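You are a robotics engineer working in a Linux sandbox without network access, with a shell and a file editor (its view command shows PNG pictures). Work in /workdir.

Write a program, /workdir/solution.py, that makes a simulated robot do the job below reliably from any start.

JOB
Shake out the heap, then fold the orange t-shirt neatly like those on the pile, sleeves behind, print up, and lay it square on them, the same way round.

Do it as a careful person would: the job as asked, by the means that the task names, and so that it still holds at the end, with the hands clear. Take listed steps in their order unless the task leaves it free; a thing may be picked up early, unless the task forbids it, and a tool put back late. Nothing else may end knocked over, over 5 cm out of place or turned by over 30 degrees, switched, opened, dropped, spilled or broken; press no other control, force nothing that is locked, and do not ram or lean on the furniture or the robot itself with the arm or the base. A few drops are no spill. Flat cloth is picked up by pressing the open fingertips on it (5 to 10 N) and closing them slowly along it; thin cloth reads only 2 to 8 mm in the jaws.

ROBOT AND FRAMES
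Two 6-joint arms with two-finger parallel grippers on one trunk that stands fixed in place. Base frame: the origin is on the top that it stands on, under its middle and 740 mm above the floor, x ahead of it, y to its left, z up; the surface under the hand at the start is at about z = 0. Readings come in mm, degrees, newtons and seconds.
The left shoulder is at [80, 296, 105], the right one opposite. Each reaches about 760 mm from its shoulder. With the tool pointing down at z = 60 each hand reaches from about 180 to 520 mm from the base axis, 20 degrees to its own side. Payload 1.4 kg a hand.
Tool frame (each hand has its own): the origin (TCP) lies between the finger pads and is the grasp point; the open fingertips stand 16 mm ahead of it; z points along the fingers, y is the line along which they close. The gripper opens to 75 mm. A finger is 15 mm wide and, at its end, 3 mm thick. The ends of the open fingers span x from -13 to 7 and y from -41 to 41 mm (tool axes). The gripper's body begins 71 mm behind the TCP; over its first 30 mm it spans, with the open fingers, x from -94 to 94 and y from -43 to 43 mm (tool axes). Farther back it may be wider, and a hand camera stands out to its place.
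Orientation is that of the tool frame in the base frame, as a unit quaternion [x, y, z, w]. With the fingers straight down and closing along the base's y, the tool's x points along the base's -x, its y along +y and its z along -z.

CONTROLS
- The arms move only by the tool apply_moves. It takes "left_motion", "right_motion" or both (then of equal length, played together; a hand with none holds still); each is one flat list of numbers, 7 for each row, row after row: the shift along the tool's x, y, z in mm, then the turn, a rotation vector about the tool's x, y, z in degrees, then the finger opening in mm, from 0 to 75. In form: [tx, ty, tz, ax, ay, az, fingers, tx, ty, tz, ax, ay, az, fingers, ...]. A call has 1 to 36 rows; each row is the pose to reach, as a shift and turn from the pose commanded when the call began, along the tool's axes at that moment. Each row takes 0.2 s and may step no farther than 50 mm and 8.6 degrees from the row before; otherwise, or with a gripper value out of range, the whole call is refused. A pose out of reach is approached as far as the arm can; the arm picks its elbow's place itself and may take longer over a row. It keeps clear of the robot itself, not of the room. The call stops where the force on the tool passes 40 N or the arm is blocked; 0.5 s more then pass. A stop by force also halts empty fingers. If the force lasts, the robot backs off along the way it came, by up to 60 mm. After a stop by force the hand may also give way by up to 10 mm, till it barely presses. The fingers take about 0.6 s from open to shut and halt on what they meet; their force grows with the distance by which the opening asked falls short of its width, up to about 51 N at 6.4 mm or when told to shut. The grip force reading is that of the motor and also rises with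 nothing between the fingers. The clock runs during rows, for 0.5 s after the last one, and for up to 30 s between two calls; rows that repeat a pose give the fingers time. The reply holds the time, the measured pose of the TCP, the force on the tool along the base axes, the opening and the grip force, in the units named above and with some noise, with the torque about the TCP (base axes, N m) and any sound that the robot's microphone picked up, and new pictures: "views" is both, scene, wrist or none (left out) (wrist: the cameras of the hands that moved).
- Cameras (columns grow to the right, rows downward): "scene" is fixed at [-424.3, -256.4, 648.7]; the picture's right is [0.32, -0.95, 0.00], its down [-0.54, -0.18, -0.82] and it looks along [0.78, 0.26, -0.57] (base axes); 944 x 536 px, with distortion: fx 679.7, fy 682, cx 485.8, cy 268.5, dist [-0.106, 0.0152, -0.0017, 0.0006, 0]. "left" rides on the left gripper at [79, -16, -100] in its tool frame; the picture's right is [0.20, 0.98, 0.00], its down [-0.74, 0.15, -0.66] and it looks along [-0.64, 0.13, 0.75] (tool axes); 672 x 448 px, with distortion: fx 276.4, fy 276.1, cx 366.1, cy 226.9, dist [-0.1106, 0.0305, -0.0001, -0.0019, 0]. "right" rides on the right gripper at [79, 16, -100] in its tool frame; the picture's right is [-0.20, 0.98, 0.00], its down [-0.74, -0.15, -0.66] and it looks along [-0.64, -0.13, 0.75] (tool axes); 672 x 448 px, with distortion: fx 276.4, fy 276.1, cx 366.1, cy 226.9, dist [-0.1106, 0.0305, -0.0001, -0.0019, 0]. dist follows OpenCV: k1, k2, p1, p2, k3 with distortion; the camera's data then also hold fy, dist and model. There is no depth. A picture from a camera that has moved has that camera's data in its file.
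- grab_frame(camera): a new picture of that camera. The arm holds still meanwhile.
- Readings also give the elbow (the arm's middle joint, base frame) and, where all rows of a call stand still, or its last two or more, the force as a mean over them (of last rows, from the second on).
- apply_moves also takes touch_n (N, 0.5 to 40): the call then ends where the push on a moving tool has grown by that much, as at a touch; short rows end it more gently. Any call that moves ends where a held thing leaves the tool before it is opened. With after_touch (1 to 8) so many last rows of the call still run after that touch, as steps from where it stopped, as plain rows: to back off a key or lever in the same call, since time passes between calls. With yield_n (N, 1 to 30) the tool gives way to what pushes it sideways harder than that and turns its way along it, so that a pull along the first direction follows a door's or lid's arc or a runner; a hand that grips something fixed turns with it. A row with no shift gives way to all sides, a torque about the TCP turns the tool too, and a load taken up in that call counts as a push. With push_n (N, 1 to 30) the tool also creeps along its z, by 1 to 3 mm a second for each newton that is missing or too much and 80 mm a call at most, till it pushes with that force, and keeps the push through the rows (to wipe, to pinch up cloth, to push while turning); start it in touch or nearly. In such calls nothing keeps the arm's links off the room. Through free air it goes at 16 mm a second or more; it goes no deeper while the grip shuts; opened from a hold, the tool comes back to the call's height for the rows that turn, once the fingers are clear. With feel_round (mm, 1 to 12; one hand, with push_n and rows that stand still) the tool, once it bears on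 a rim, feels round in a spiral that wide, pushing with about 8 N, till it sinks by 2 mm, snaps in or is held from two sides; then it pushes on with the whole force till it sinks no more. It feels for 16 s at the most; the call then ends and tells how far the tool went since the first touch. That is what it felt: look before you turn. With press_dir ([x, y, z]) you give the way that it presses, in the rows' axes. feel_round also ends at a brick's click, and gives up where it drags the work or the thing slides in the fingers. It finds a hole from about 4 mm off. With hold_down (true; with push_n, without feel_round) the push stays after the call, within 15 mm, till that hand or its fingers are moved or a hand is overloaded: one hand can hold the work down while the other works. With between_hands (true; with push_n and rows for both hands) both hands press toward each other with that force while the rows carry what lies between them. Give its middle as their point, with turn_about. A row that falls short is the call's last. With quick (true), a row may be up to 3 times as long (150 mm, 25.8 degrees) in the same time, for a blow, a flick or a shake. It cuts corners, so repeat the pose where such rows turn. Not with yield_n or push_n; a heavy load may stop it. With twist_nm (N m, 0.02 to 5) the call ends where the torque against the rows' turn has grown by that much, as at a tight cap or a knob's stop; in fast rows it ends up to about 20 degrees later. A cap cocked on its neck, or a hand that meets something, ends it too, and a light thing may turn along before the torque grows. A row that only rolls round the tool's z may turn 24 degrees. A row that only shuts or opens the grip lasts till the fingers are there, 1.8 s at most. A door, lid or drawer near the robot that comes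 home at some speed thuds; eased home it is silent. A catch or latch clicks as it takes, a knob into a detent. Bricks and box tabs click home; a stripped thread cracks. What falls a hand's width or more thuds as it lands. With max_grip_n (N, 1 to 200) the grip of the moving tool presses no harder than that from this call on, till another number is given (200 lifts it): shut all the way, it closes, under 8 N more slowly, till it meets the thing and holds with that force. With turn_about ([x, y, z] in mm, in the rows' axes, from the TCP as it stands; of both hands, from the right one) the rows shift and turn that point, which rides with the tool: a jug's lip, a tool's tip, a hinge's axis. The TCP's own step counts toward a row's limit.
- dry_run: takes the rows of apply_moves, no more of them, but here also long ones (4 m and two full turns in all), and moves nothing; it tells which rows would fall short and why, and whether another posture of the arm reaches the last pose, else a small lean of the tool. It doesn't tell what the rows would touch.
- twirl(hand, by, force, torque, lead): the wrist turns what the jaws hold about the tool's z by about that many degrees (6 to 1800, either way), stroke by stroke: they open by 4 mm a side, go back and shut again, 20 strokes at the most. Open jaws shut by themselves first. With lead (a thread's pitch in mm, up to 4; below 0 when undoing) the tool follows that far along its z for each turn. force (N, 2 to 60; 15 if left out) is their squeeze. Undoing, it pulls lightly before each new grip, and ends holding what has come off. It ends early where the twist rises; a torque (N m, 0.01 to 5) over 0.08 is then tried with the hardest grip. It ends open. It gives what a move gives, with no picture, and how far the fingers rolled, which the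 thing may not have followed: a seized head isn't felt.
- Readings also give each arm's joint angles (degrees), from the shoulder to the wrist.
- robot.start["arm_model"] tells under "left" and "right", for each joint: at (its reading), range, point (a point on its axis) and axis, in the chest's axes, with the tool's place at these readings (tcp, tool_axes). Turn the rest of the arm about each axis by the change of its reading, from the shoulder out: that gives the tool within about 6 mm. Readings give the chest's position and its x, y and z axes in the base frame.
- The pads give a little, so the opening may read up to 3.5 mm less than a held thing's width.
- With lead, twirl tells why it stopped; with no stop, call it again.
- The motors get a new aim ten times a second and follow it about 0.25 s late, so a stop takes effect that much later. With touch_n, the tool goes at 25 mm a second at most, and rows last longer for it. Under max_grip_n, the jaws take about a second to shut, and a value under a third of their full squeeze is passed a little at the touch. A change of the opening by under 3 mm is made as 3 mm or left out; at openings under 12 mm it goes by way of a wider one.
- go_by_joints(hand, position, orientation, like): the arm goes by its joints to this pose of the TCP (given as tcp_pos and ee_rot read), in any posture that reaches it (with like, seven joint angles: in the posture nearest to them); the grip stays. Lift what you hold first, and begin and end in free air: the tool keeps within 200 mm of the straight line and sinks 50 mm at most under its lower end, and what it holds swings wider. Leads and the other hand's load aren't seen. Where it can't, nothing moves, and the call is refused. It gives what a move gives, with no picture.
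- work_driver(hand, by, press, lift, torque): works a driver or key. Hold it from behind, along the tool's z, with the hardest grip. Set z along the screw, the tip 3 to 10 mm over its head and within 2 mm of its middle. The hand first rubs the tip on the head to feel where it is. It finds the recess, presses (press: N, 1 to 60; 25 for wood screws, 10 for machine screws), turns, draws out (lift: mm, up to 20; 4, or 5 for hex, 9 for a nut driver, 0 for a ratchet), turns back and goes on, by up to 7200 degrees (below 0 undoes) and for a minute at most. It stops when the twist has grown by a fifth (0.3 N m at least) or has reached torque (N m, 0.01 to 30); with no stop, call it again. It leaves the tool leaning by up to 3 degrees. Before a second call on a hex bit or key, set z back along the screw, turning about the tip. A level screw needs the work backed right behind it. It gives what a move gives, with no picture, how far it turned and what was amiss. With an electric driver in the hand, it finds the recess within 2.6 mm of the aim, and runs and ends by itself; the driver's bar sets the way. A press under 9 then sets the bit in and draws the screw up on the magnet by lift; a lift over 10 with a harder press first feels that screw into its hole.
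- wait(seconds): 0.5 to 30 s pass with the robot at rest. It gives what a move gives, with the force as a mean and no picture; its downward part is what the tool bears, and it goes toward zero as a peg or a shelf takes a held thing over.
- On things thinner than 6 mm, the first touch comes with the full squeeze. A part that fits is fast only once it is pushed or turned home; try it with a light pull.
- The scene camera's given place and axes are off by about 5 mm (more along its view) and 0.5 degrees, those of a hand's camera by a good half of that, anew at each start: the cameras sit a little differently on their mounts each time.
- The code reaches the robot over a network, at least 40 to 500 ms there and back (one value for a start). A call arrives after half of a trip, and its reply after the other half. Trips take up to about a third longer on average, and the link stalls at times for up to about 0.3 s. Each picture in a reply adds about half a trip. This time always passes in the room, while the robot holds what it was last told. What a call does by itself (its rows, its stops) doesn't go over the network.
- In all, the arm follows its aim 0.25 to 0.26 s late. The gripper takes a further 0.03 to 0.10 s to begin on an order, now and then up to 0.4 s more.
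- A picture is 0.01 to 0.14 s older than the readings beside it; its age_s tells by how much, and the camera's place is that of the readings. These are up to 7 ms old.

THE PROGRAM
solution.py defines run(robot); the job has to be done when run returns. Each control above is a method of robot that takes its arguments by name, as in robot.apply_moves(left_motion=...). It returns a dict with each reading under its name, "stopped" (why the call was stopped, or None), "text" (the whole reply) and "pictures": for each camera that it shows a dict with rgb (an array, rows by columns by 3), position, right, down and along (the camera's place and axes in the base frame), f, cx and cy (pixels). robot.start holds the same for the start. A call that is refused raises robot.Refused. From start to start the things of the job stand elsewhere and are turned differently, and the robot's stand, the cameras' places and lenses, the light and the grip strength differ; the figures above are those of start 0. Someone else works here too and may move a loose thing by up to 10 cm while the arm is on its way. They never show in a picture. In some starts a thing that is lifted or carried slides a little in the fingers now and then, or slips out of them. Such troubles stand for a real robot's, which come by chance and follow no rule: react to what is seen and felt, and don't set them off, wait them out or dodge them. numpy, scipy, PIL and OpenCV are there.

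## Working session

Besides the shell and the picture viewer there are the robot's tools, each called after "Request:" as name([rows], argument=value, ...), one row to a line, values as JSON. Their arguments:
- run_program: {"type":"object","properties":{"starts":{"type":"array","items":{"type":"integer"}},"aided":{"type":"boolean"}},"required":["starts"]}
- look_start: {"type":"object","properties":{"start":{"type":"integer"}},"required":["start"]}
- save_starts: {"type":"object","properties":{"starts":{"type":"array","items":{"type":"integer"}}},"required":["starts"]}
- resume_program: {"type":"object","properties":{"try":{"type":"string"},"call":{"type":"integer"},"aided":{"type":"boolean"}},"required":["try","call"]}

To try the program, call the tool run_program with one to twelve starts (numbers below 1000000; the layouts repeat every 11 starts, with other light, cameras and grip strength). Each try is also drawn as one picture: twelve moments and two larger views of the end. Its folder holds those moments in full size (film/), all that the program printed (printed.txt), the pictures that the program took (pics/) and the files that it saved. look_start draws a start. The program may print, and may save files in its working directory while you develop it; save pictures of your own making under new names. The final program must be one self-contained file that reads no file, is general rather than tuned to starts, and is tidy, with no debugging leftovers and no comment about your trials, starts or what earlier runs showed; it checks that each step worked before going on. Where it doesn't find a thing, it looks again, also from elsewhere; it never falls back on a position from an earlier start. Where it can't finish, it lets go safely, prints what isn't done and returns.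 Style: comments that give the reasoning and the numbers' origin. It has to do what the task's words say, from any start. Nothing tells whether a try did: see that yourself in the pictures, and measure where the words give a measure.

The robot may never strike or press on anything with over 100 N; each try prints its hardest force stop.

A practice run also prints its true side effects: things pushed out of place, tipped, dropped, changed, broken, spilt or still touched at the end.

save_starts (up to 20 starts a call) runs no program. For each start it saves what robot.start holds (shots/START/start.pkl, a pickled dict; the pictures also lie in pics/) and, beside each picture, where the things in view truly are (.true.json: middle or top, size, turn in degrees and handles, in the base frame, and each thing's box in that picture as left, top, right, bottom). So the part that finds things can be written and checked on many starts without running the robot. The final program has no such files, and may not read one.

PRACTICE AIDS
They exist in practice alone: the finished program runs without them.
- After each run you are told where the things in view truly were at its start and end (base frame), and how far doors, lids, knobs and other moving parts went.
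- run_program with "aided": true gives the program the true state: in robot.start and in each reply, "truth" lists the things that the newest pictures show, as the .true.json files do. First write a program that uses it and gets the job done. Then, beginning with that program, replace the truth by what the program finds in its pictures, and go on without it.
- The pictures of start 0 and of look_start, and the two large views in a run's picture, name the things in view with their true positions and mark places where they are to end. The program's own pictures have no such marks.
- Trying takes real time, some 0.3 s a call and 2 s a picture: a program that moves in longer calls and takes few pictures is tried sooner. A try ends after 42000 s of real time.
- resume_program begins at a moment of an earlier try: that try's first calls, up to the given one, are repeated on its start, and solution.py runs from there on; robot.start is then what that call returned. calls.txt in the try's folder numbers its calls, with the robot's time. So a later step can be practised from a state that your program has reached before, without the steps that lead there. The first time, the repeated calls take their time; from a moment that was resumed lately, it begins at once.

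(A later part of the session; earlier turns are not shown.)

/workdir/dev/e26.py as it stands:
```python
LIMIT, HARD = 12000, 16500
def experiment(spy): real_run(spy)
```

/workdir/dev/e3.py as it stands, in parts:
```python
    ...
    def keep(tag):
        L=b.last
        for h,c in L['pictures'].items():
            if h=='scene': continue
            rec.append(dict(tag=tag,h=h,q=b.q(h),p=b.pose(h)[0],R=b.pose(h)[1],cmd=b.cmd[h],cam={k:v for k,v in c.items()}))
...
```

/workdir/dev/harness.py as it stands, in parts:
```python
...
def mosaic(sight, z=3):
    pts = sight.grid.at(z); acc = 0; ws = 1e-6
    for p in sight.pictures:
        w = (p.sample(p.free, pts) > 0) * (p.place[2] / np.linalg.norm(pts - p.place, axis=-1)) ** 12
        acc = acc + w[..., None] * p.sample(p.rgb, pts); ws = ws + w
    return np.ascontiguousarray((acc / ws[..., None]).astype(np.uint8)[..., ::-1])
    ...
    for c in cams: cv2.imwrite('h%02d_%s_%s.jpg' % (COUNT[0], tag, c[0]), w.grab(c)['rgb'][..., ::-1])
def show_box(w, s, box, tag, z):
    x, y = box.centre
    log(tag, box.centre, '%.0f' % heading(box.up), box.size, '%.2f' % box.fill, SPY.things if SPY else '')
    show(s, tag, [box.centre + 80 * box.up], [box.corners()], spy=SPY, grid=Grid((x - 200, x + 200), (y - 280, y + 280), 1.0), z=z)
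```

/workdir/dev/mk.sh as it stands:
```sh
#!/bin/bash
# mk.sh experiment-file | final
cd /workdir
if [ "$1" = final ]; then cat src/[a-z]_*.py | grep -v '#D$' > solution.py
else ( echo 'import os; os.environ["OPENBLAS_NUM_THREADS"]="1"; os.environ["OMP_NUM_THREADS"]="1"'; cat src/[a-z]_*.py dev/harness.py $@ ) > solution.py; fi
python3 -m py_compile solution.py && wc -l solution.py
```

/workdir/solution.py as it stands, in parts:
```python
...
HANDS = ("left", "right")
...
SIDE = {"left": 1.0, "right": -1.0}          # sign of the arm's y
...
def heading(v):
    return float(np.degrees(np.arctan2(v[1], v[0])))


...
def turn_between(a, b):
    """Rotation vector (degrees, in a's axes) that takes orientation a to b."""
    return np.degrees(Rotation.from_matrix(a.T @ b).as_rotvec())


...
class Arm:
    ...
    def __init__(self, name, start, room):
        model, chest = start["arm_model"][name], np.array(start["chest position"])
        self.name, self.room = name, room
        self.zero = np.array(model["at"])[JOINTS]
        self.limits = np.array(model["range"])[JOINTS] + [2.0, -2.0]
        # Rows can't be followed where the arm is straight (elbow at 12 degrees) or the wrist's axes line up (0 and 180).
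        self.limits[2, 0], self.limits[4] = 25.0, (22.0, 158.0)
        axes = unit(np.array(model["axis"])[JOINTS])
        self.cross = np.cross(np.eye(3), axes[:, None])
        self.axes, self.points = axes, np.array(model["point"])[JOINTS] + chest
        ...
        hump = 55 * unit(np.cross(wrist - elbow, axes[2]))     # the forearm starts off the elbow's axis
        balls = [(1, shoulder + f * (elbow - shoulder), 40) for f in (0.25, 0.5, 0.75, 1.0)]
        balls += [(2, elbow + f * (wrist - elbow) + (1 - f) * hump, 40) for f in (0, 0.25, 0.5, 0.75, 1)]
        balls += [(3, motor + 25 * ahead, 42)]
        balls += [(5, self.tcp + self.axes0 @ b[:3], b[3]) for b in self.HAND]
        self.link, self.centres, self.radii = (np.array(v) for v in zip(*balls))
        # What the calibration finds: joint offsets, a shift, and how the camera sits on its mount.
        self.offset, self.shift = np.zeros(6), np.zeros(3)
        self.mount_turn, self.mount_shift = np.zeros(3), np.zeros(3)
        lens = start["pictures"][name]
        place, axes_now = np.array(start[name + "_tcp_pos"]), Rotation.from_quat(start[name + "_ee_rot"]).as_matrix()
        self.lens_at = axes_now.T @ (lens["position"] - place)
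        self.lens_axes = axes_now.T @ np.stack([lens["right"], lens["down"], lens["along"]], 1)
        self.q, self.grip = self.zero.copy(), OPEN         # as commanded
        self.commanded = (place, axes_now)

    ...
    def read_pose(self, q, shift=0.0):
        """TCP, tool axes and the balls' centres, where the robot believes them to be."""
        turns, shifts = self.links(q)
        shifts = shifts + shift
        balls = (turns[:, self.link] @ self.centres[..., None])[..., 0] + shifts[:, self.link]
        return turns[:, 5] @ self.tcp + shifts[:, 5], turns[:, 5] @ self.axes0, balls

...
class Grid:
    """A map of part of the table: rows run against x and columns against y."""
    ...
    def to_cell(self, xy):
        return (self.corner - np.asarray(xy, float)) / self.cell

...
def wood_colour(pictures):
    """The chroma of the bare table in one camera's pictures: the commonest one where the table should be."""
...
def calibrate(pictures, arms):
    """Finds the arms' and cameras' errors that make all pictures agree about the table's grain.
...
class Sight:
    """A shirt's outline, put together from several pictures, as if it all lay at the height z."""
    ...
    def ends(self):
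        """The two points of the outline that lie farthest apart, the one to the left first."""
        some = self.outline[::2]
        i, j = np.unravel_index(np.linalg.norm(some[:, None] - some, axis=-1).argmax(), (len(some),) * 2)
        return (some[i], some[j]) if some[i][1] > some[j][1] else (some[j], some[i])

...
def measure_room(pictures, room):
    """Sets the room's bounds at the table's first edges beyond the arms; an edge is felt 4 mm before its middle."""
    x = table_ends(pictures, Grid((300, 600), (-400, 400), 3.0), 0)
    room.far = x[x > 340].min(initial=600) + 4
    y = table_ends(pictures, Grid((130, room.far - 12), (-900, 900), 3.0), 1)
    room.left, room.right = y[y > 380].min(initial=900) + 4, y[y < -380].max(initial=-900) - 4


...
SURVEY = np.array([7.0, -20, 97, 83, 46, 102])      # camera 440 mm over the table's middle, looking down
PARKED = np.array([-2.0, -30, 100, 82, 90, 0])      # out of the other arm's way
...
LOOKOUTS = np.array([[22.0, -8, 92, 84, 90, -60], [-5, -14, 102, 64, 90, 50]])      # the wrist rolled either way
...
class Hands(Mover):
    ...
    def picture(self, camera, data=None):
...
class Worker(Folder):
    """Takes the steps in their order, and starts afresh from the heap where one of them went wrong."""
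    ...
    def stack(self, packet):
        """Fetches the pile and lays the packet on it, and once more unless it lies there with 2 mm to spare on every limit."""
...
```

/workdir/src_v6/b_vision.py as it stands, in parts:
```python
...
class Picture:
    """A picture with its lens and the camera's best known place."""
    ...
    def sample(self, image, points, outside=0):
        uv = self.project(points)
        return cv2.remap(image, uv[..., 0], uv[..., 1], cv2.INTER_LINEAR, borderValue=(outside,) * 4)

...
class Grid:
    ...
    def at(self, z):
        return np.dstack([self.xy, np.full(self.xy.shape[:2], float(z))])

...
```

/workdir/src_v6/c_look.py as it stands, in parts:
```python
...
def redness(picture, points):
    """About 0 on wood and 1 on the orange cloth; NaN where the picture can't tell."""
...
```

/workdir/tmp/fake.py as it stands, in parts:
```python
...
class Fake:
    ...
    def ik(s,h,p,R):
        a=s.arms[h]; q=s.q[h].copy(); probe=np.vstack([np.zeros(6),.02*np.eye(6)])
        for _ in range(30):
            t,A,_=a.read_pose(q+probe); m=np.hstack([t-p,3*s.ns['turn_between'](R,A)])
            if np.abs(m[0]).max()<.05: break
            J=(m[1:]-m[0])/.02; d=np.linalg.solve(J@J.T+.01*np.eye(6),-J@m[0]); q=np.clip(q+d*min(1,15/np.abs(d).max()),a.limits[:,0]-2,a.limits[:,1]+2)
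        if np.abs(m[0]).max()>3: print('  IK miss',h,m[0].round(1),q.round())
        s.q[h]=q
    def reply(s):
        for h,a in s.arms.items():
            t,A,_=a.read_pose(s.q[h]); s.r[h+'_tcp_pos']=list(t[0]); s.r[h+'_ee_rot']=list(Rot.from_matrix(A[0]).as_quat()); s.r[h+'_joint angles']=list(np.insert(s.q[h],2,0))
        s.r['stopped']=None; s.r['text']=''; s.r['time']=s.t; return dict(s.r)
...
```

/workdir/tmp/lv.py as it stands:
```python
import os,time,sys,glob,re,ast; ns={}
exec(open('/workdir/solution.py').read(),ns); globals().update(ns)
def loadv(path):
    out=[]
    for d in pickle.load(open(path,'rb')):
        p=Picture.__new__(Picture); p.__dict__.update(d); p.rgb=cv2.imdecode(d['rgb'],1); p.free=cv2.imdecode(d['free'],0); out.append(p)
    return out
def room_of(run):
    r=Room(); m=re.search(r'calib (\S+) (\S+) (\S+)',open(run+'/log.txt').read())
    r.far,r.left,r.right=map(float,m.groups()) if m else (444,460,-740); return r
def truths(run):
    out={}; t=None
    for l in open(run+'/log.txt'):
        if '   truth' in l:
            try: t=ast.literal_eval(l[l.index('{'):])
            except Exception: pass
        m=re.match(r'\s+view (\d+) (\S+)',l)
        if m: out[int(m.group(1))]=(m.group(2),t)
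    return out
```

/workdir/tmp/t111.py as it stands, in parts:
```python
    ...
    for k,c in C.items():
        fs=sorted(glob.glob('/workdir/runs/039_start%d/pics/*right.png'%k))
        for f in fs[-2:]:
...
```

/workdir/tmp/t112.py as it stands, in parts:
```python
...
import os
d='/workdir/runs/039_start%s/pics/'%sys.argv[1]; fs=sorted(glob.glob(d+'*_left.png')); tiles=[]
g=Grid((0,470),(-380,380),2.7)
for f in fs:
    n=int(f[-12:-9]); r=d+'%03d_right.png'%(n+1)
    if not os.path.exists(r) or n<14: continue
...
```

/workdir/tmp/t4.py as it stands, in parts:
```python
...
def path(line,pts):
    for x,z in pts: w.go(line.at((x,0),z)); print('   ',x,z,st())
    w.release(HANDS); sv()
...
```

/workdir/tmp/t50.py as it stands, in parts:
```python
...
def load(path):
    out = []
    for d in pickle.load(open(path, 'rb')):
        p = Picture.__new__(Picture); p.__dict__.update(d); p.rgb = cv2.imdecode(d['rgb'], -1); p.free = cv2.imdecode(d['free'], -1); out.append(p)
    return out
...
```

```bash
cd /workdir; ./dev/mk.sh dev/e26.py >/dev/null; cp solution.py tmp/harness_build.py; cp tmp/solution_v6.py solution.py; cd tmp; sed -i "s#/workdir/solution.py#/workdir/tmp/harness_build.py#" lv.py; cat > ../dev/mkh.sh <<'E'
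#!/bin/bash
cd /workdir; ( echo 'import os; os.environ["OPENBLAS_NUM_THREADS"]="1"; os.environ["OMP_NUM_THREADS"]="1"'; cat src/[a-z]_*.py dev/harness.py dev/e26.py ) > tmp/harness_build.py; python3 -m py_compile tmp/harness_build.py
E
chmod +x ../dev/mkh.sh; cat > rec.py <<'E'
from lv import *
from fake import Fake
import json
for k in ('show','shots','show_box','log'): ns[k]=lambda *a,**k: None
class Rec:
    def __init__(s,st):
        s.d='/workdir/runs/039_start%d/pics/'%st; s.f=Fake(ns,st); s.w=w=Worker(s.f); s.f.room=w.room
        s.files=sorted(glob.glob(s.d+'*.png')); cache='/workdir/tmp/cal%d.pkl'%st
        if os.path.exists(cache):
            room,arms,w.wood,w.eyes,w.lead=pickle.load(open(cache,'rb')); w.room.__dict__.update(room)
            for h in HANDS: w.arms[h].__dict__.update(arms[h])
            return
        pics=[w.picture(c,dd) for c,dd in s.f.start['pictures'].items()]
        for q,fs in zip((*LOOKOUTS,SURVEY),(s.files[3:5],s.files[5:7],s.files[7:9])): pics+=s.pictures(fs,q)
        pics.append(w.picture('scene',s.data(s.files[9])))
        for c in (*HANDS,'scene'):
            own=[p for p in pics if (p.hand or 'scene')==c]; w.wood[c]=wood_colour(own)
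            for p in own: p.wood=w.wood[c]
        glare={h:np.mean([(p.rgb[...,0]>250)[p.free>0].mean() for p in pics if p.hand==h]) for h in HANDS}
        w.eyes=[h for h in HANDS if glare[h]<max(.55,min(glare.values())+.01)]
        n=calibrate(pics,w.arms); measure_room(pics,w.room); w.lead='left' if w.room.left>-w.room.right else 'right'
        print(st,'matches',n,glare,w.room.far,w.room.left,w.room.right,{h:w.arms[h].offset for h in HANDS})
        pickle.dump((w.room.__dict__,{h:{k:getattr(w.arms[h],k) for k in ('offset','shift','mount_turn','mount_shift')} for h in HANDS},w.wood,w.eyes,w.lead),open(cache,'wb'))
    def data(s,f):
        d=json.load(open(f[:-3]+'json')); d['rgb']=cv2.imread(f)[...,::-1].copy(); return d
    def pictures(s,fs,seed=SURVEY,idle=PARKED):
        D={f.split('_')[-1][:-4]:s.data(f) for f in fs}
        for h in HANDS:
            s.f.q[h]=idle.copy()
            if h not in D: continue
            a=s.w.arms[h]; d=D[h]; R=Rotation.from_matrix(np.stack([d['right'],d['down'],d['along']],1)@a.lens_axes.T).as_matrix(); p=np.array(d['position'])-R@a.lens_at
            out=heading(p[:2]-a.base); best=None
            for sd in [seed]+[np.array([-SIDE[h]*out,-20,100,80,90,r]) for r in (-90,0,90)]:
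                s.f.q[h]=np.array(sd,float); 
                import io,contextlib
                with contextlib.redirect_stdout(io.StringIO()): s.f.ik(h,p,R)
                t,A,_=a.read_pose(s.f.q[h]); e=np.linalg.norm(t[0]-p)+np.linalg.norm(turn_between(R,A[0]))
                if best is None or e<best[0]: best=(e,s.f.q[h].copy())
                if e<.5: break
            s.f.q[h]=best[1]
        s.w.reply=s.f.reply()
        return [s.w.picture(h,D[h]) for h in D]
    def surveys(s):
        num=lambda f:int(os.path.basename(f)[:3]); F=[f for f in s.files if num(f)>15 and 'scene' not in f]
        for i,f in enumerate(F[:-1]):
            if f.endswith('left.png') and F[i+1].endswith('right.png') and num(F[i+1])==num(f)+1:
                ps=s.pictures(F[i:i+2]); j=i+2
                while j<len(F) and j<i+4 and num(F[j])-num(F[j-1])<=4 and not (j+1<len(F) and num(F[j+1])==num(F[j])+1): ps+=s.pictures([F[j]]); j+=1
                yield num(f),ps
E
cat > t113.py <<'E'
from rec import *
st=int(sys.argv[1]); r=Rec(st); w=r.w; tiles=[]; keep={}
for n,ps in r.surveys():
    try: s=Sight(ps,w.room)
    except Trouble: continue
    keep[n]=ps
    big=Sight.__new__(Sight); big.grid=Grid((0,470),(-380,380),2.7); big.pictures=ps; im=mosaic(big,3)
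    for p in s.outline[::2]: cv2.circle(im,tuple(int(round(v)) for v in big.grid.to_cell(p)[::-1]),0,(0,255,0))
    hem,down,wd,mis=s.hem(); e=s.ends()
    cv2.putText(im,'%d a%.0f e%.0f h%.1f w%.0f'%(n,s.area/1000,np.linalg.norm(e[0]-e[1]),mis,wd),(3,14),0,.5,(0,255,255),1); tiles.append(im)
pickle.dump({n:[p.__dict__ for p in ps] for n,ps in keep.items()},open('sv%d.pkl'%st,'wb'))
while len(tiles)%7: tiles.append(tiles[0]*0)
cv2.imwrite('/workdir/tmp/m%d.jpg'%st,np.vstack([np.hstack(tiles[i:i+7]) for i in range(0,len(tiles),7)]))
E
(python3 t113.py 100 & python3 t113.py 98; wait)
```

```text
98 matches 881 {'left': np.float64(0.0), 'right': np.float64(0.017051958206852128)} 448.0 460.0 -730.0 {'left': array([-0. , -0.2, -0.1,  0.4,  0.2,  1.9]), 'right': array([-0. , -0.2, -0.1, -2.5,  0.3,  2.6])}
100 matches 800 {'left': np.float64(0.04331311921378752), 'right': np.float64(0.00019621563862280263)} 445.0 763.0 -436.0 {'left': array([ 0. , -0.2, -0.1, -0.7,  1.3, -0.1]), 'right': array([-0.3, -0.2, -0.2, -3.3, -1.4,  3.8])}
```

View /workdir/tmp/m100.jpg

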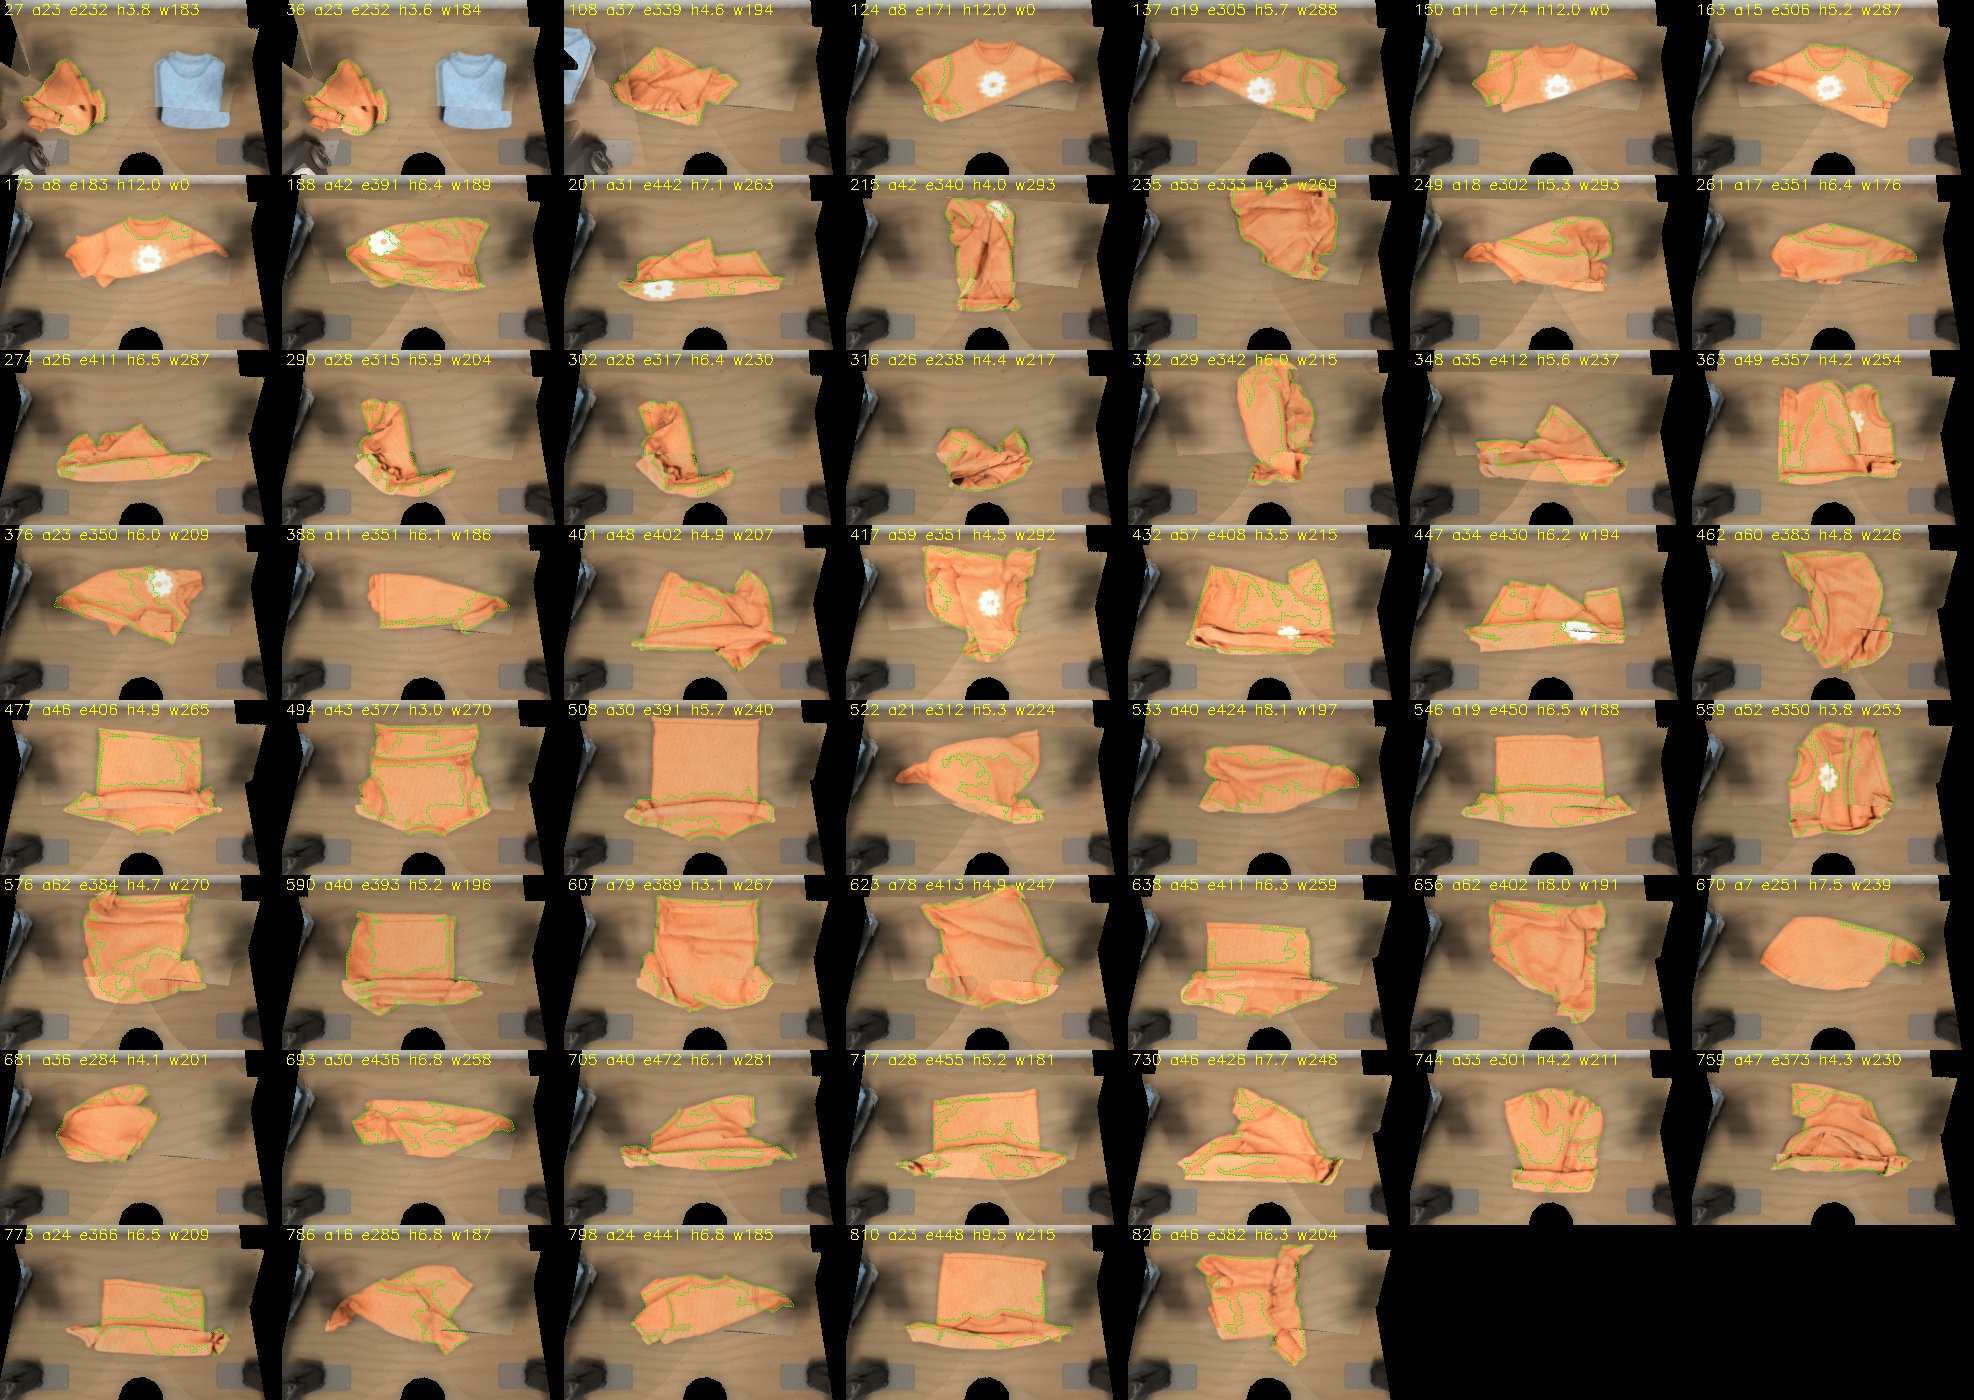

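```bash
cd /workdir/tmp; cat > t114.py <<'E'
from rec import *
def load(st):
    out={}
    for n,ds in pickle.load(open('sv%d.pkl'%st,'rb')).items():
        out[n]=[]
        for d in ds: p=Picture.__new__(Picture); p.__dict__.update(d); out[n].append(p)
    return out
if __name__=='__main__':
    V=load(100)
    for p in V[508][:2]:
        print(p.hand,'wood',np.round(p.wood,2).tolist())
        for name,pt in (('cloth',(330,0)),('cloth',(280,60)),('cloth',(280,-60)),('cloth',(380,50)),('near',(150,0)),('wood',(330,200)),('wood',(330,-200)),('wood',(80,100)),('wood',(80,-100))):
            g=Grid((pt[0]-10,pt[0]+10),(pt[1]-10,pt[1]+10),2.); rgb=p.sample(p.rgb,g.at(3)).reshape(-1,3).mean(0); L=np.log(rgb+4)
            print('  ',name,pt,rgb.round(),np.round(L[:2]-L[1:]-p.wood,2).tolist(),'%.2f'%np.nanmean(redness(p,g.at(3))))
    cv2.imwrite('m.jpg',np.hstack([p.rgb[...,::-1] for p in V[508][:2]]))
E
python3 t114.py; for k in 90 91 92 93 94 95 96 97 99; do echo $k; done | xargs -P2 -n1 python3 t113.py
```

```text
left wood [0.1899999976158142, 0.27000001072883606]
   cloth (330, 0) [240. 164. 109.] [0.18, 0.12] 0.53
   cloth (280, 60) [239. 162. 108.] [0.19, 0.13] 0.54
   cloth (280, -60) [240. 161. 106.] [0.2, 0.13] 0.58
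   cloth (380, 50) [239. 159. 104.] [0.21, 0.14] 0.60
   near (150, 0) [238. 154. 100.] [0.24, 0.15] 0.68
   wood (330, 200) [131. 106.  82.] [0.01, -0.02] 0.04
   wood (330, -200) [135. 107.  80.] [0.03, 0.01] 0.08
   wood (80, 100) [172. 141. 108.] [0.01, -0.02] 0.02
   wood (80, -100) [162. 131.  98.] [0.02, 0.01] 0.05
right wood [0.17000000178813934, 0.27000001072883606]
   cloth (330, 0) [226. 168. 117.] [0.12, 0.08] 0.35
   cloth (280, 60) [227. 167. 116.] [0.13, 0.09] 0.37
   cloth (280, -60) [227. 166. 114.] [0.14, 0.09] 0.39
   cloth (380, 50) [226. 163. 111.] [0.15, 0.1] 0.42
   near (150, 0) [227. 159. 108.] [0.17, 0.11] 0.50
   wood (330, 200) [127. 105.  78.] [0.01, 0.01] 0.04
   wood (330, -200) [144. 122.  94.] [-0.01, -0.02] -0.04
   wood (80, 100) [165. 138. 103.] [0.01, 0.01] 0.02
   wood (80, -100) [167. 142. 110.] [-0.01, -0.02] nan
90 matches 984 {'left': np.float64(0.0), 'right': np.float64(0.005622725420474088)} 445.0 463.0 -727.0 {'left': array([-0. , -0.1, -0.1,  0.5, -0.3, -0.9]), 'right': array([ 0.2, -0.3,  0. ,  3.1,  2.8, -1.2])}
91 matches 856 {'left': np.float64(6.271542749343997e-06), 'right': np.float64(0.007822946666939345)} 448.0 463.0 -736.0 {'left': array([ 0.1, -0. , -0.1, -0.7,  1.5,  1. ]), 'right': array([ 0.1, -0.3, -0.2, -2.2,  1. ,  1.4])}
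92 matches 1023 {'left': np.float64(0.0), 'right': np.float64(0.0041271408582998015)} 445.0 463.0 -727.0 {'left': array([ 0.1, -0.3, -0.2, -0.7,  0.9,  2.8]), 'right': array([-0.2, -0.2,  0. ,  0.6, -0. , -0.9])}
93 matches 708 {'left': np.float64(0.0), 'right': np.float64(0.00013120443305500657)} 445.0 463.0 -730.0 {'left': array([ 0.1, -0.2, -0.2, -2.3, -0.3, -5. ]), 'right': array([-0.1, -0.1,  0. ,  1.1, -0.7, -1.4])}
94 matches 987 {'left': np.float64(8.357766784325887e-05), 'right': np.float64(0.011020228107196078)} 448.0 466.0 -736.0 {'left': array([-0. ,  0. , -0.2, -1.5,  0.3,  0.8]), 'right': array([-0.1, -0. , -0. ,  0.9, -1.4, -3.5])}
95 matches 1086 {'left': np.float64(0.0035747435336283065), 'right': np.float64(0.0)} 445.0 460.0 -736.0 {'left': array([ 0.1, -0. , -0.1,  1.1, -0.2, -0.8]), 'right': array([-0.1, -0.3, -0.1, -0.9, -0.2, -2.8])}
96 matches 1049 {'left': np.float64(0.0), 'right': np.float64(0.001033394420688251)} 448.0 463.0 -733.0 {'left': array([-0.1, -0. , -0. , -0.9, -0.1,  0.2]), 'right': array([-0.1, -0.1, -0. , -1.6, -0.3, -0.6])}
97 matches 685 {'left': np.float64(0.0), 'right': np.float64(0.0034366257834732273)} 445.0 469.0 -736.0 {'left': array([ 0.1, -0.2, -0.3, -3.1,  1. ,  0.6]), 'right': array([ 0.3, -0.2,  0. ,  3.1,  1.5,  3. ])}
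99 matches 1098 {'left': np.float64(1.2730679920153176e-06), 'right': np.float64(0.004310301505850917)} 448.0 460.0 -730.0 {'left': array([-0.1, -0.2, -0.1,  2.5, -0.4, -2. ]), 'right': array([-0. , -0.2, -0.1, -0.9,  0.1,  0.7])}
/workdir/tmp/t114.py:14: RuntimeWarning: Mean of empty slice
  print('  ',name,pt,rgb.round(),np.round(L[:2]-L[1:]-p.wood,2).tolist(),'%.2f'%np.nanmean(redness(p,g.at(3))))
```

View /workdir/tmp/m98.jpg

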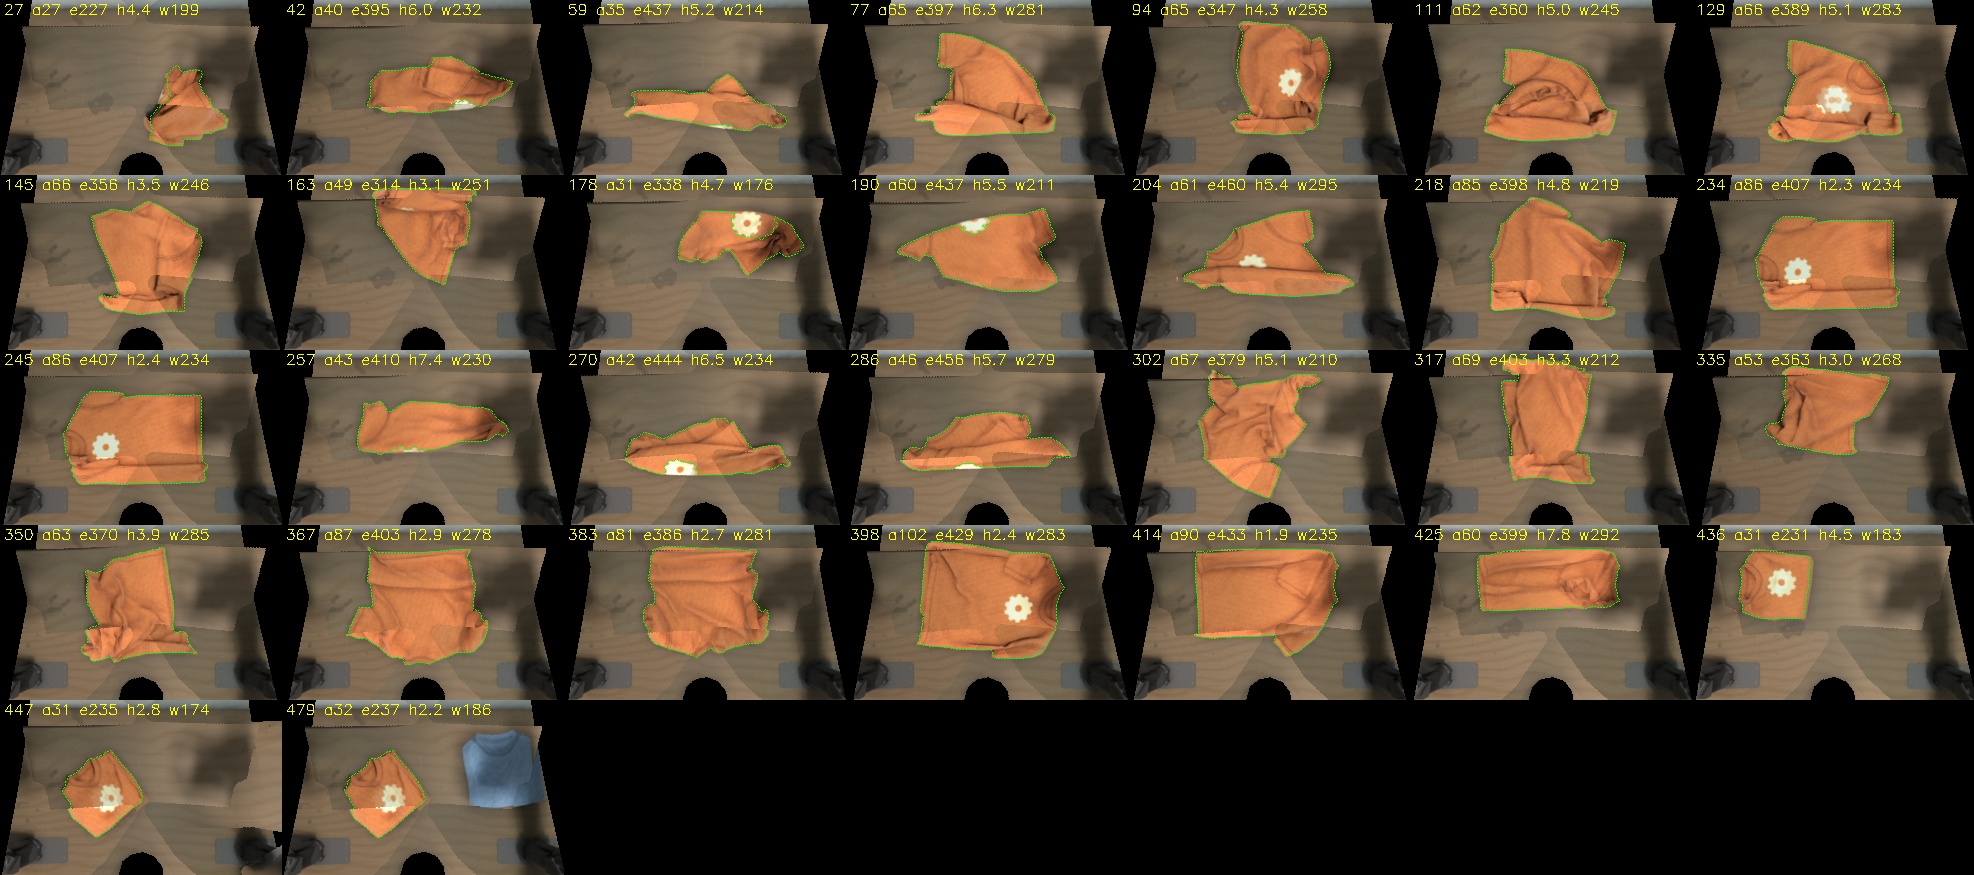

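```bash
cd /workdir; ls; ls src dev tmp | head -150; wc -l src/*; cmp solution.py tmp/solution_v6.py && echo same
```

```text
__pycache__
dev
pics
runs
shots
solution.py
src
src_v1
src_v2
src_v3
src_v4
src_v5
src_v6
start0
tmp
dev:
base.py
common.py
dig.sh
e1.py
e10.py
e11.py
e12.py
e13.py
e14.py
e15.py
e16.py
e17.py
e18.py
e19.py
e2.py
e20.py
e21.py
e22.py
e23.py
e24.py
e25.py
e26.py
e27.py
e3.py
e4.py
e5.py
e6.py
e7.py
e8.py
e9.py
harness.py
lib0.py
lib1.py
mk.sh
mkh.sh
none.py
state
state017
state018
undef.py

src:
a_motion.py
b_vision.py
c_look.py
d_hands.py
e_spread.py
f_pile.py
g_fold.py
h_job.py

tmp:
a.png
a.txt
afterL.pkl
after_spread.pkl
b.png
b.txt
ba.py
ba1.txt
ba2.txt
c.txt
c_0_fold2.jpg
c_0_half.jpg
c_0_packet.jpg
c_15_fold2.jpg
c_15_half.jpg
c_15_packet.jpg
c_2_fold2.jpg
c_2_half.jpg
c_2_packet.jpg
c_5_fold2.jpg
c_5_half.jpg
c_5_packet.jpg
c_7_fold2.jpg
c_7_half.jpg
c_7_packet.jpg
c_8_fold2.jpg
c_8_half.jpg
c_8_packet.jpg
c_9_fold2.jpg
c_9_half.jpg
c_9_packet.jpg
cal100.pkl
cal90.pkl
cal91.pkl
cal92.pkl
cal93.pkl
cal94.pkl
cal95.pkl
cal96.pkl
cal97.pkl
cal98.pkl
cal99.pkl
chroma.py
crop.py
d_try.py
fake.py
fitm.py
h01_fold1.jpg
h01_fold1.pkl
h02_fold1.jpg
h02_fold1.pkl
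h03_fold2.jpg
h03_fold2.pkl
h03_mid.jpg
h03_over.jpg
h03_over.pkl
h03_packet.jpg
h03_packet.pkl
h03_placed.jpg
h03_placed.pkl
h04_end.jpg
h04_end.pkl
h04_mid.jpg
h05_fold1.jpg
h05_mid.jpg
h06_fold1.jpg
h06_tow.jpg
h07_mid.jpg
h07_tow.jpg
h08_mid.jpg
h08_tow.jpg
h09_mid.jpg
h10_tow.jpg
h11_tow.jpg
h12_tow.jpg
h14_tow.jpg
h15_tow.jpg
h16_tow.jpg
h18_tow.jpg
h19_tow.jpg
h20_tow.jpg
h_left.jpg
harness_build.py
kin.py
log.txt
lv.py
m.jpg
m1.jpg
m1.png
m100.jpg
m2.jpg
m90.jpg
m91.jpg
m92.jpg
m93.jpg
m94.jpg
m95.jpg
   340 src/a_motion.py
   212 src/b_vision.py
   183 src/c_look.py
   419 src/d_hands.py
   279 src/e_spread.py
   176 src/f_pile.py
   226 src/g_fold.py
   151 src/h_job.py
  1986 total
same
```

```bash
cd /workdir; cat src/b_vision.py
```

```text
# ---------------------------------------------------------------- pictures

class Picture:
    """A picture with its lens and the camera's best known place."""

    def __init__(self, data, hand=None, q=None):
        self.rgb, self.hand, self.q = data["rgb"], hand, q
        self.matrix = np.array([[data["f"], 0, data["cx"]], [0, data.get("fy", data["f"]), data["cy"]], [0, 0, 1.0]])
        self.dist = np.array(data.get("dist", np.zeros(5)), float)
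        self.place = np.array(data["position"], float)
        self.axes = np.stack([data["right"], data["down"], data["along"]], 1).astype(float)
        self.free, self.wood = None, None

    def project(self, points):
        d = (np.asarray(points, float) - self.place) @ self.axes
        x, y = (d[..., i] / np.maximum(d[..., 2], 1.0) for i in (0, 1))
        k1, k2, p1, p2, k3 = self.dist
        r2 = x * x + y * y
        k = 1 + r2 * (k1 + r2 * (k2 + r2 * k3))
        uv = np.stack([x * k + 2 * p1 * x * y + p2 * (r2 + 2 * x * x), y * k + p1 * (r2 + 2 * y * y) + 2 * p2 * x * y], -1)
        uv = uv * self.matrix.diagonal()[:2] + self.matrix[:2, 2]
        return np.where(((d[..., 2] > 1) & (r2 < 3.5))[..., None], uv, -1000.0).astype(np.float32)

    def sample(self, image, points, outside=0):
        uv = self.project(points)
        return cv2.remap(image, uv[..., 0], uv[..., 1], cv2.INTER_LINEAR, borderValue=(outside,) * 4)

    def logs(self):
        return np.log(cv2.GaussianBlur(self.rgb.astype(np.float32), (0, 0), 0.7) + 4)


class Grid:
    """A map of part of the table: rows run against x and columns against y."""

    def __init__(self, x, y, cell):
        self.cell, self.corner = cell, np.array([x[1], y[1]], float)
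        self.xy = np.stack(np.meshgrid(np.arange(x[1], x[0], -cell), np.arange(y[1], y[0], -cell), indexing="ij"), -1)

    def at(self, z):
        return np.dstack([self.xy, np.full(self.xy.shape[:2], float(z))])

    def to_xy(self, row_col):
        return self.corner - self.cell * np.asarray(row_col, float)

    def to_cell(self, xy):
        return (self.corner - np.asarray(xy, float)) / self.cell

    def read(self, image, xy):
        cells = self.to_cell(xy)
        return ndimage.map_coordinates(np.asarray(image, np.float32), [cells[..., 0], cells[..., 1]], order=1, mode="nearest")


def blur(image, sigma, weight=None):
    if weight is None:
        return cv2.GaussianBlur(np.asarray(image, np.float32), (0, 0), sigma)
    return blur(image * weight, sigma) / (blur(weight, sigma) + 1e-4)


def disc(radius):
    return cv2.getStructuringElement(cv2.MORPH_ELLIPSE, (2 * int(radius) + 1,) * 2)


def morph(mask, operation, radius):
    return cv2.morphologyEx(mask.astype(np.uint8), operation, disc(radius)) > 0


def chroma(logs):
    """log(R/G) and log(G/B): shade drops out, and a colour cast only shifts them."""
    return logs[..., :2] - logs[..., 1:]


# The open gripper as the left hand's camera sees it, in focal lengths from the picture's centre.
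# The right camera sees its mirror image.
OWN_GRIPPER = np.array([[-0.28, -0.21], [-0.88, 0.27], [-0.70, 0.58], [-0.52, 0.85], [0.52, 0.85], [0.77, 0.54],
                        [0.50, 0.11], [0.28, -0.11], [0.22, 0.41], [0.05, 0.41], [0.0, 0.48], [-0.42, 0.47]])


def unhidden(picture, balls):
    """Which pixels are not covered by the camera's own gripper or by the given balls."""
    free = np.ones(picture.rgb.shape[:2], np.uint8)
    if picture.hand:
        outline = OWN_GRIPPER * [SIDE[picture.hand], 1] * picture.matrix[0, 0] + picture.matrix[:2, 2]
        cv2.fillPoly(free, [outline.astype(np.int32)], 0)
        free = cv2.erode(free, disc(8))
    for ball in balls:
        sight = unit(ball[:3] - picture.place)
        across = unit(np.cross(sight, [0.3, 0.2, 1.0]))
        ring = np.array([direction(a) for a in range(0, 360, 30)]) @ [across, np.cross(sight, across)]
        uv = picture.project(ball[:3] + 1.1 * ball[3] * ring)
        if (uv[:, 0] > -999).sum() > 2:
            cv2.fillConvexPoly(free, cv2.convexHull(uv[uv[:, 0] > -999].astype(np.int32)), 0)
    free[:2], free[-2:], free[:, :2], free[:, -2:] = 0, 0, 0, 0
    return cv2.erode(free, disc(4))


def wood_colour(pictures):
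    """The chroma of the bare table in one camera's pictures: the commonest one where the table should be."""
    points = Grid((100, 420), (-420, 420), 5.0).at(0)
    usable = [(p.sample(p.free, points) > 0) & (p.sample(p.rgb[..., 0], points) < 250) for p in pictures]
    colours = np.vstack([p.sample(chroma(p.logs()), points)[use] for p, use in zip(pictures, usable)])
    counts, a, b = np.histogram2d(*colours.T, bins=75, range=[[-0.4, 1.1]] * 2)
    i, j = np.unravel_index(blur(counts, 1.2).argmax(), counts.shape)
    return np.array([a[i], b[j]], np.float32) + 0.01


def bare_wood(picture, grid):
    """Log brightness of the table from above, and where bare wood is seen."""
    points = grid.at(0)
    logs = picture.sample(picture.logs(), points)
    off = np.abs(blur(chroma(logs), 1.5) - picture.wood)
    bare = (picture.sample(picture.free, points) > 0) & (off[..., 0] < 0.08) & (off[..., 1] < 0.11)
    return logs.mean(-1), bare & (logs[..., 0] < np.log(252))


# ---------------------------------------------------------------- calibration

def grain(picture, grid):
    """The wood's grain and marks from above, evened out in contrast so that shadows drop out."""
    shade, bare = bare_wood(picture, grid)
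    steep = picture.place[2] / np.linalg.norm(grid.at(0) - picture.place, axis=-1) > 0.42
    bare = morph(morph(bare & steep, cv2.MORPH_CLOSE, 1), cv2.MORPH_ERODE, 2).astype(np.float32)
    detail = blur(shade, 1.0, bare) - blur(shade, 3.5, bare)
    return bare * detail / np.sqrt(blur(detail ** 2, 8, bare) + 1e-5), cv2.blur(bare, (49, 49))


def match_grain(first, second, grid, search, tolerance):
    """Pairs of table points that show the same patch of grain in two pictures."""
    (a, a_share), (b, b_share), half = first, second, 24
    b = cv2.copyMakeBorder(b, *[search] * 4, cv2.BORDER_CONSTANT)
    pairs = []
    for i in range(half, a.shape[0] - half, half):
        for j in range(half, a.shape[1] - half, half):
            if a_share[i, j] < 0.7 or b_share[i, j] < 0.6:
                continue
            fit = cv2.matchTemplate(b[i - half:i + half + 1 + 2 * search, j - half:j + half + 1 + 2 * search],
                                    a[i - half:i + half + 1, j - half:j + half + 1], cv2.TM_CCORR_NORMED)
            _, top, _, (x, y) = cv2.minMaxLoc(fit)
            if top > 0.4 and 0 < x < 2 * search and 0 < y < 2 * search:
                dy, dx = ((q - p) / (2 * (2 * top - p - q) + 1e-9)
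                          for p, q in ((fit[y - 1, x], fit[y + 1, x]), (fit[y, x - 1], fit[y, x + 1])))
                pairs.append(grid.to_xy([[i, j], [i + y + dy - search, j + x + dx - search]]))
    if len(pairs) < 6:
        return np.zeros((0, 2, 2))
    pairs = np.array(pairs)
    _, agree = cv2.estimateAffine2D(pairs[:, 0].copy(), pairs[:, 1].copy(), ransacReprojThreshold=tolerance)
    return pairs[agree.ravel() > 0] if agree is not None and agree.sum() >= 6 else pairs[:0]


def camera_slopes(arm, q):
    """How a hand camera's turn (degrees) and place (mm) follow the arm's 15 unknown errors."""
    turns, shifts = arm.links(np.array([q, arm.zero]))
    axes = (turns @ arm.axes[..., None])[..., 0]
    points = (turns @ arm.points[..., None])[..., 0] + shifts
    tcp, tool_axes, _ = arm.read_pose(np.array([q, arm.zero]))
    # The errors are taken about the start posture, where the TCP is right to a few millimetres.
    home = np.radians(np.cross(axes[1], tcp[1] - points[1])).T
    swing = np.radians(np.cross(axes[0], arm.lens(tcp[0], tool_axes[0])[0] - points[0])).T
    none = np.zeros((3, 3))
    return np.block([[axes[0].T, none, tool_axes[0], none], [swing - home, np.eye(3), none, tool_axes[0]]]), home


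def calibrate(pictures, arms):
    """Finds the arms' and cameras' errors that make all pictures agree about the table's grain.

    The hands stand 2 to 6 degrees from their readings, which is centimetres on the table. Nearly
    all of it acts as fixed offsets of the wrist's joints. Returns the number of matched patches."""
    n, grid = len(pictures), Grid((-50, 450), (-640, 640), 1.5)
    spread = np.r_[0.4, 0.4, 0.5, 2.0, 2.0, 2.5, [2.5] * 3, [0.3] * 3, [2.2] * 3]
    slopes, own = np.zeros((n, 6, 2, 15)), np.tile([0.5] * 3 + [6.0] * 3, (n, 1))      # scene camera, as stated
    for i, p in enumerate(pictures):
        if p.hand:
            slopes[i, :, HANDS.index(p.hand)] = camera_slopes(arms[p.hand], p.q)[0]
            own[i] = [0.25] * 3 + [1.0] * 3            # play in the joints, different in each picture
    slopes, prior = slopes.reshape(6 * n, 30), np.tile(spread, 2) ** 2
    stiffness = np.linalg.inv(slopes * prior @ slopes.T + np.diag(own.ravel() ** 2))
    places, axes = np.array([p.place for p in pictures]), np.array([p.axes for p in pictures])
    errors, count = np.zeros((n, 6)), 0

    def on_table(errors, which, rays):
        origin, ray = (places + errors[:, 3:])[which], ((turn(errors[:, :3]) @ axes)[which] @ rays[..., None])[..., 0]
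        return origin[:, :2] - ray[:, :2] * (origin[:, 2] / ray[:, 2])[:, None]

    for search, scale in ((30, 6.0), (8, 1.5)):          # coarse, then fine: cells to search, mm to tolerate
        grains = [grain(p, grid) for p in pictures]
        found = [(i, j, match_grain(grains[i], grains[j], grid, search, 2 * scale)) for i in range(n) for j in range(i)]
        which = np.concatenate([np.tile([i, j], (len(m), 1)) for i, j, m in found])
        spots, count = np.concatenate([m for _, _, m in found]), len(which)
        if count == 0:
            break
        sight = np.dstack([spots, np.zeros((count, 2))]) - np.array([p.place for p in pictures])[which]
        rays = (sight[:, :, None] @ np.array([p.axes for p in pictures])[which])[:, :, 0]
        for _ in range(8):
            hits = [on_table(errors, which[:, s], rays[:, s]) for s in (0, 1)]
            miss, slope = hits[0] - hits[1], np.zeros((count, 2, n, 6))
            for k, nudge in enumerate(0.01 * np.eye(6)):
                for s, sign in ((0, 100), (1, -100)):
                    moved = on_table(errors + nudge, which[:, s], rays[:, s]) - hits[s]
                    slope[np.arange(count), :, which[:, s], k] = sign * moved
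            # Neighbouring patches overlap and err together, so each counts as if good to 3 mm only.
            weight = np.repeat(1 / (1 + (miss ** 2).sum(1) / scale ** 2) / 9, 2)
            slope = slope.reshape(2 * count, 6 * n)
            errors -= np.linalg.solve(slope.T * weight @ slope + stiffness,
                                      slope.T @ (weight * miss.ravel()) + stiffness @ errors.ravel()).reshape(n, 6)
        for p, place, frame, error in zip(pictures, places, axes, errors):
            p.place, p.axes = place + error[3:], turn(error[:3]) @ frame
    for h, found in zip(HANDS, (prior * (slopes.T @ stiffness @ errors.ravel())).reshape(2, 15)):
        arm = arms[h]
        arm.shift = found[6:9] - camera_slopes(arm, arm.zero)[1] @ found[:6]
        arm.offset, arm.mount_turn, arm.mount_shift = found[:6], found[9:12], found[12:]
    return count
```

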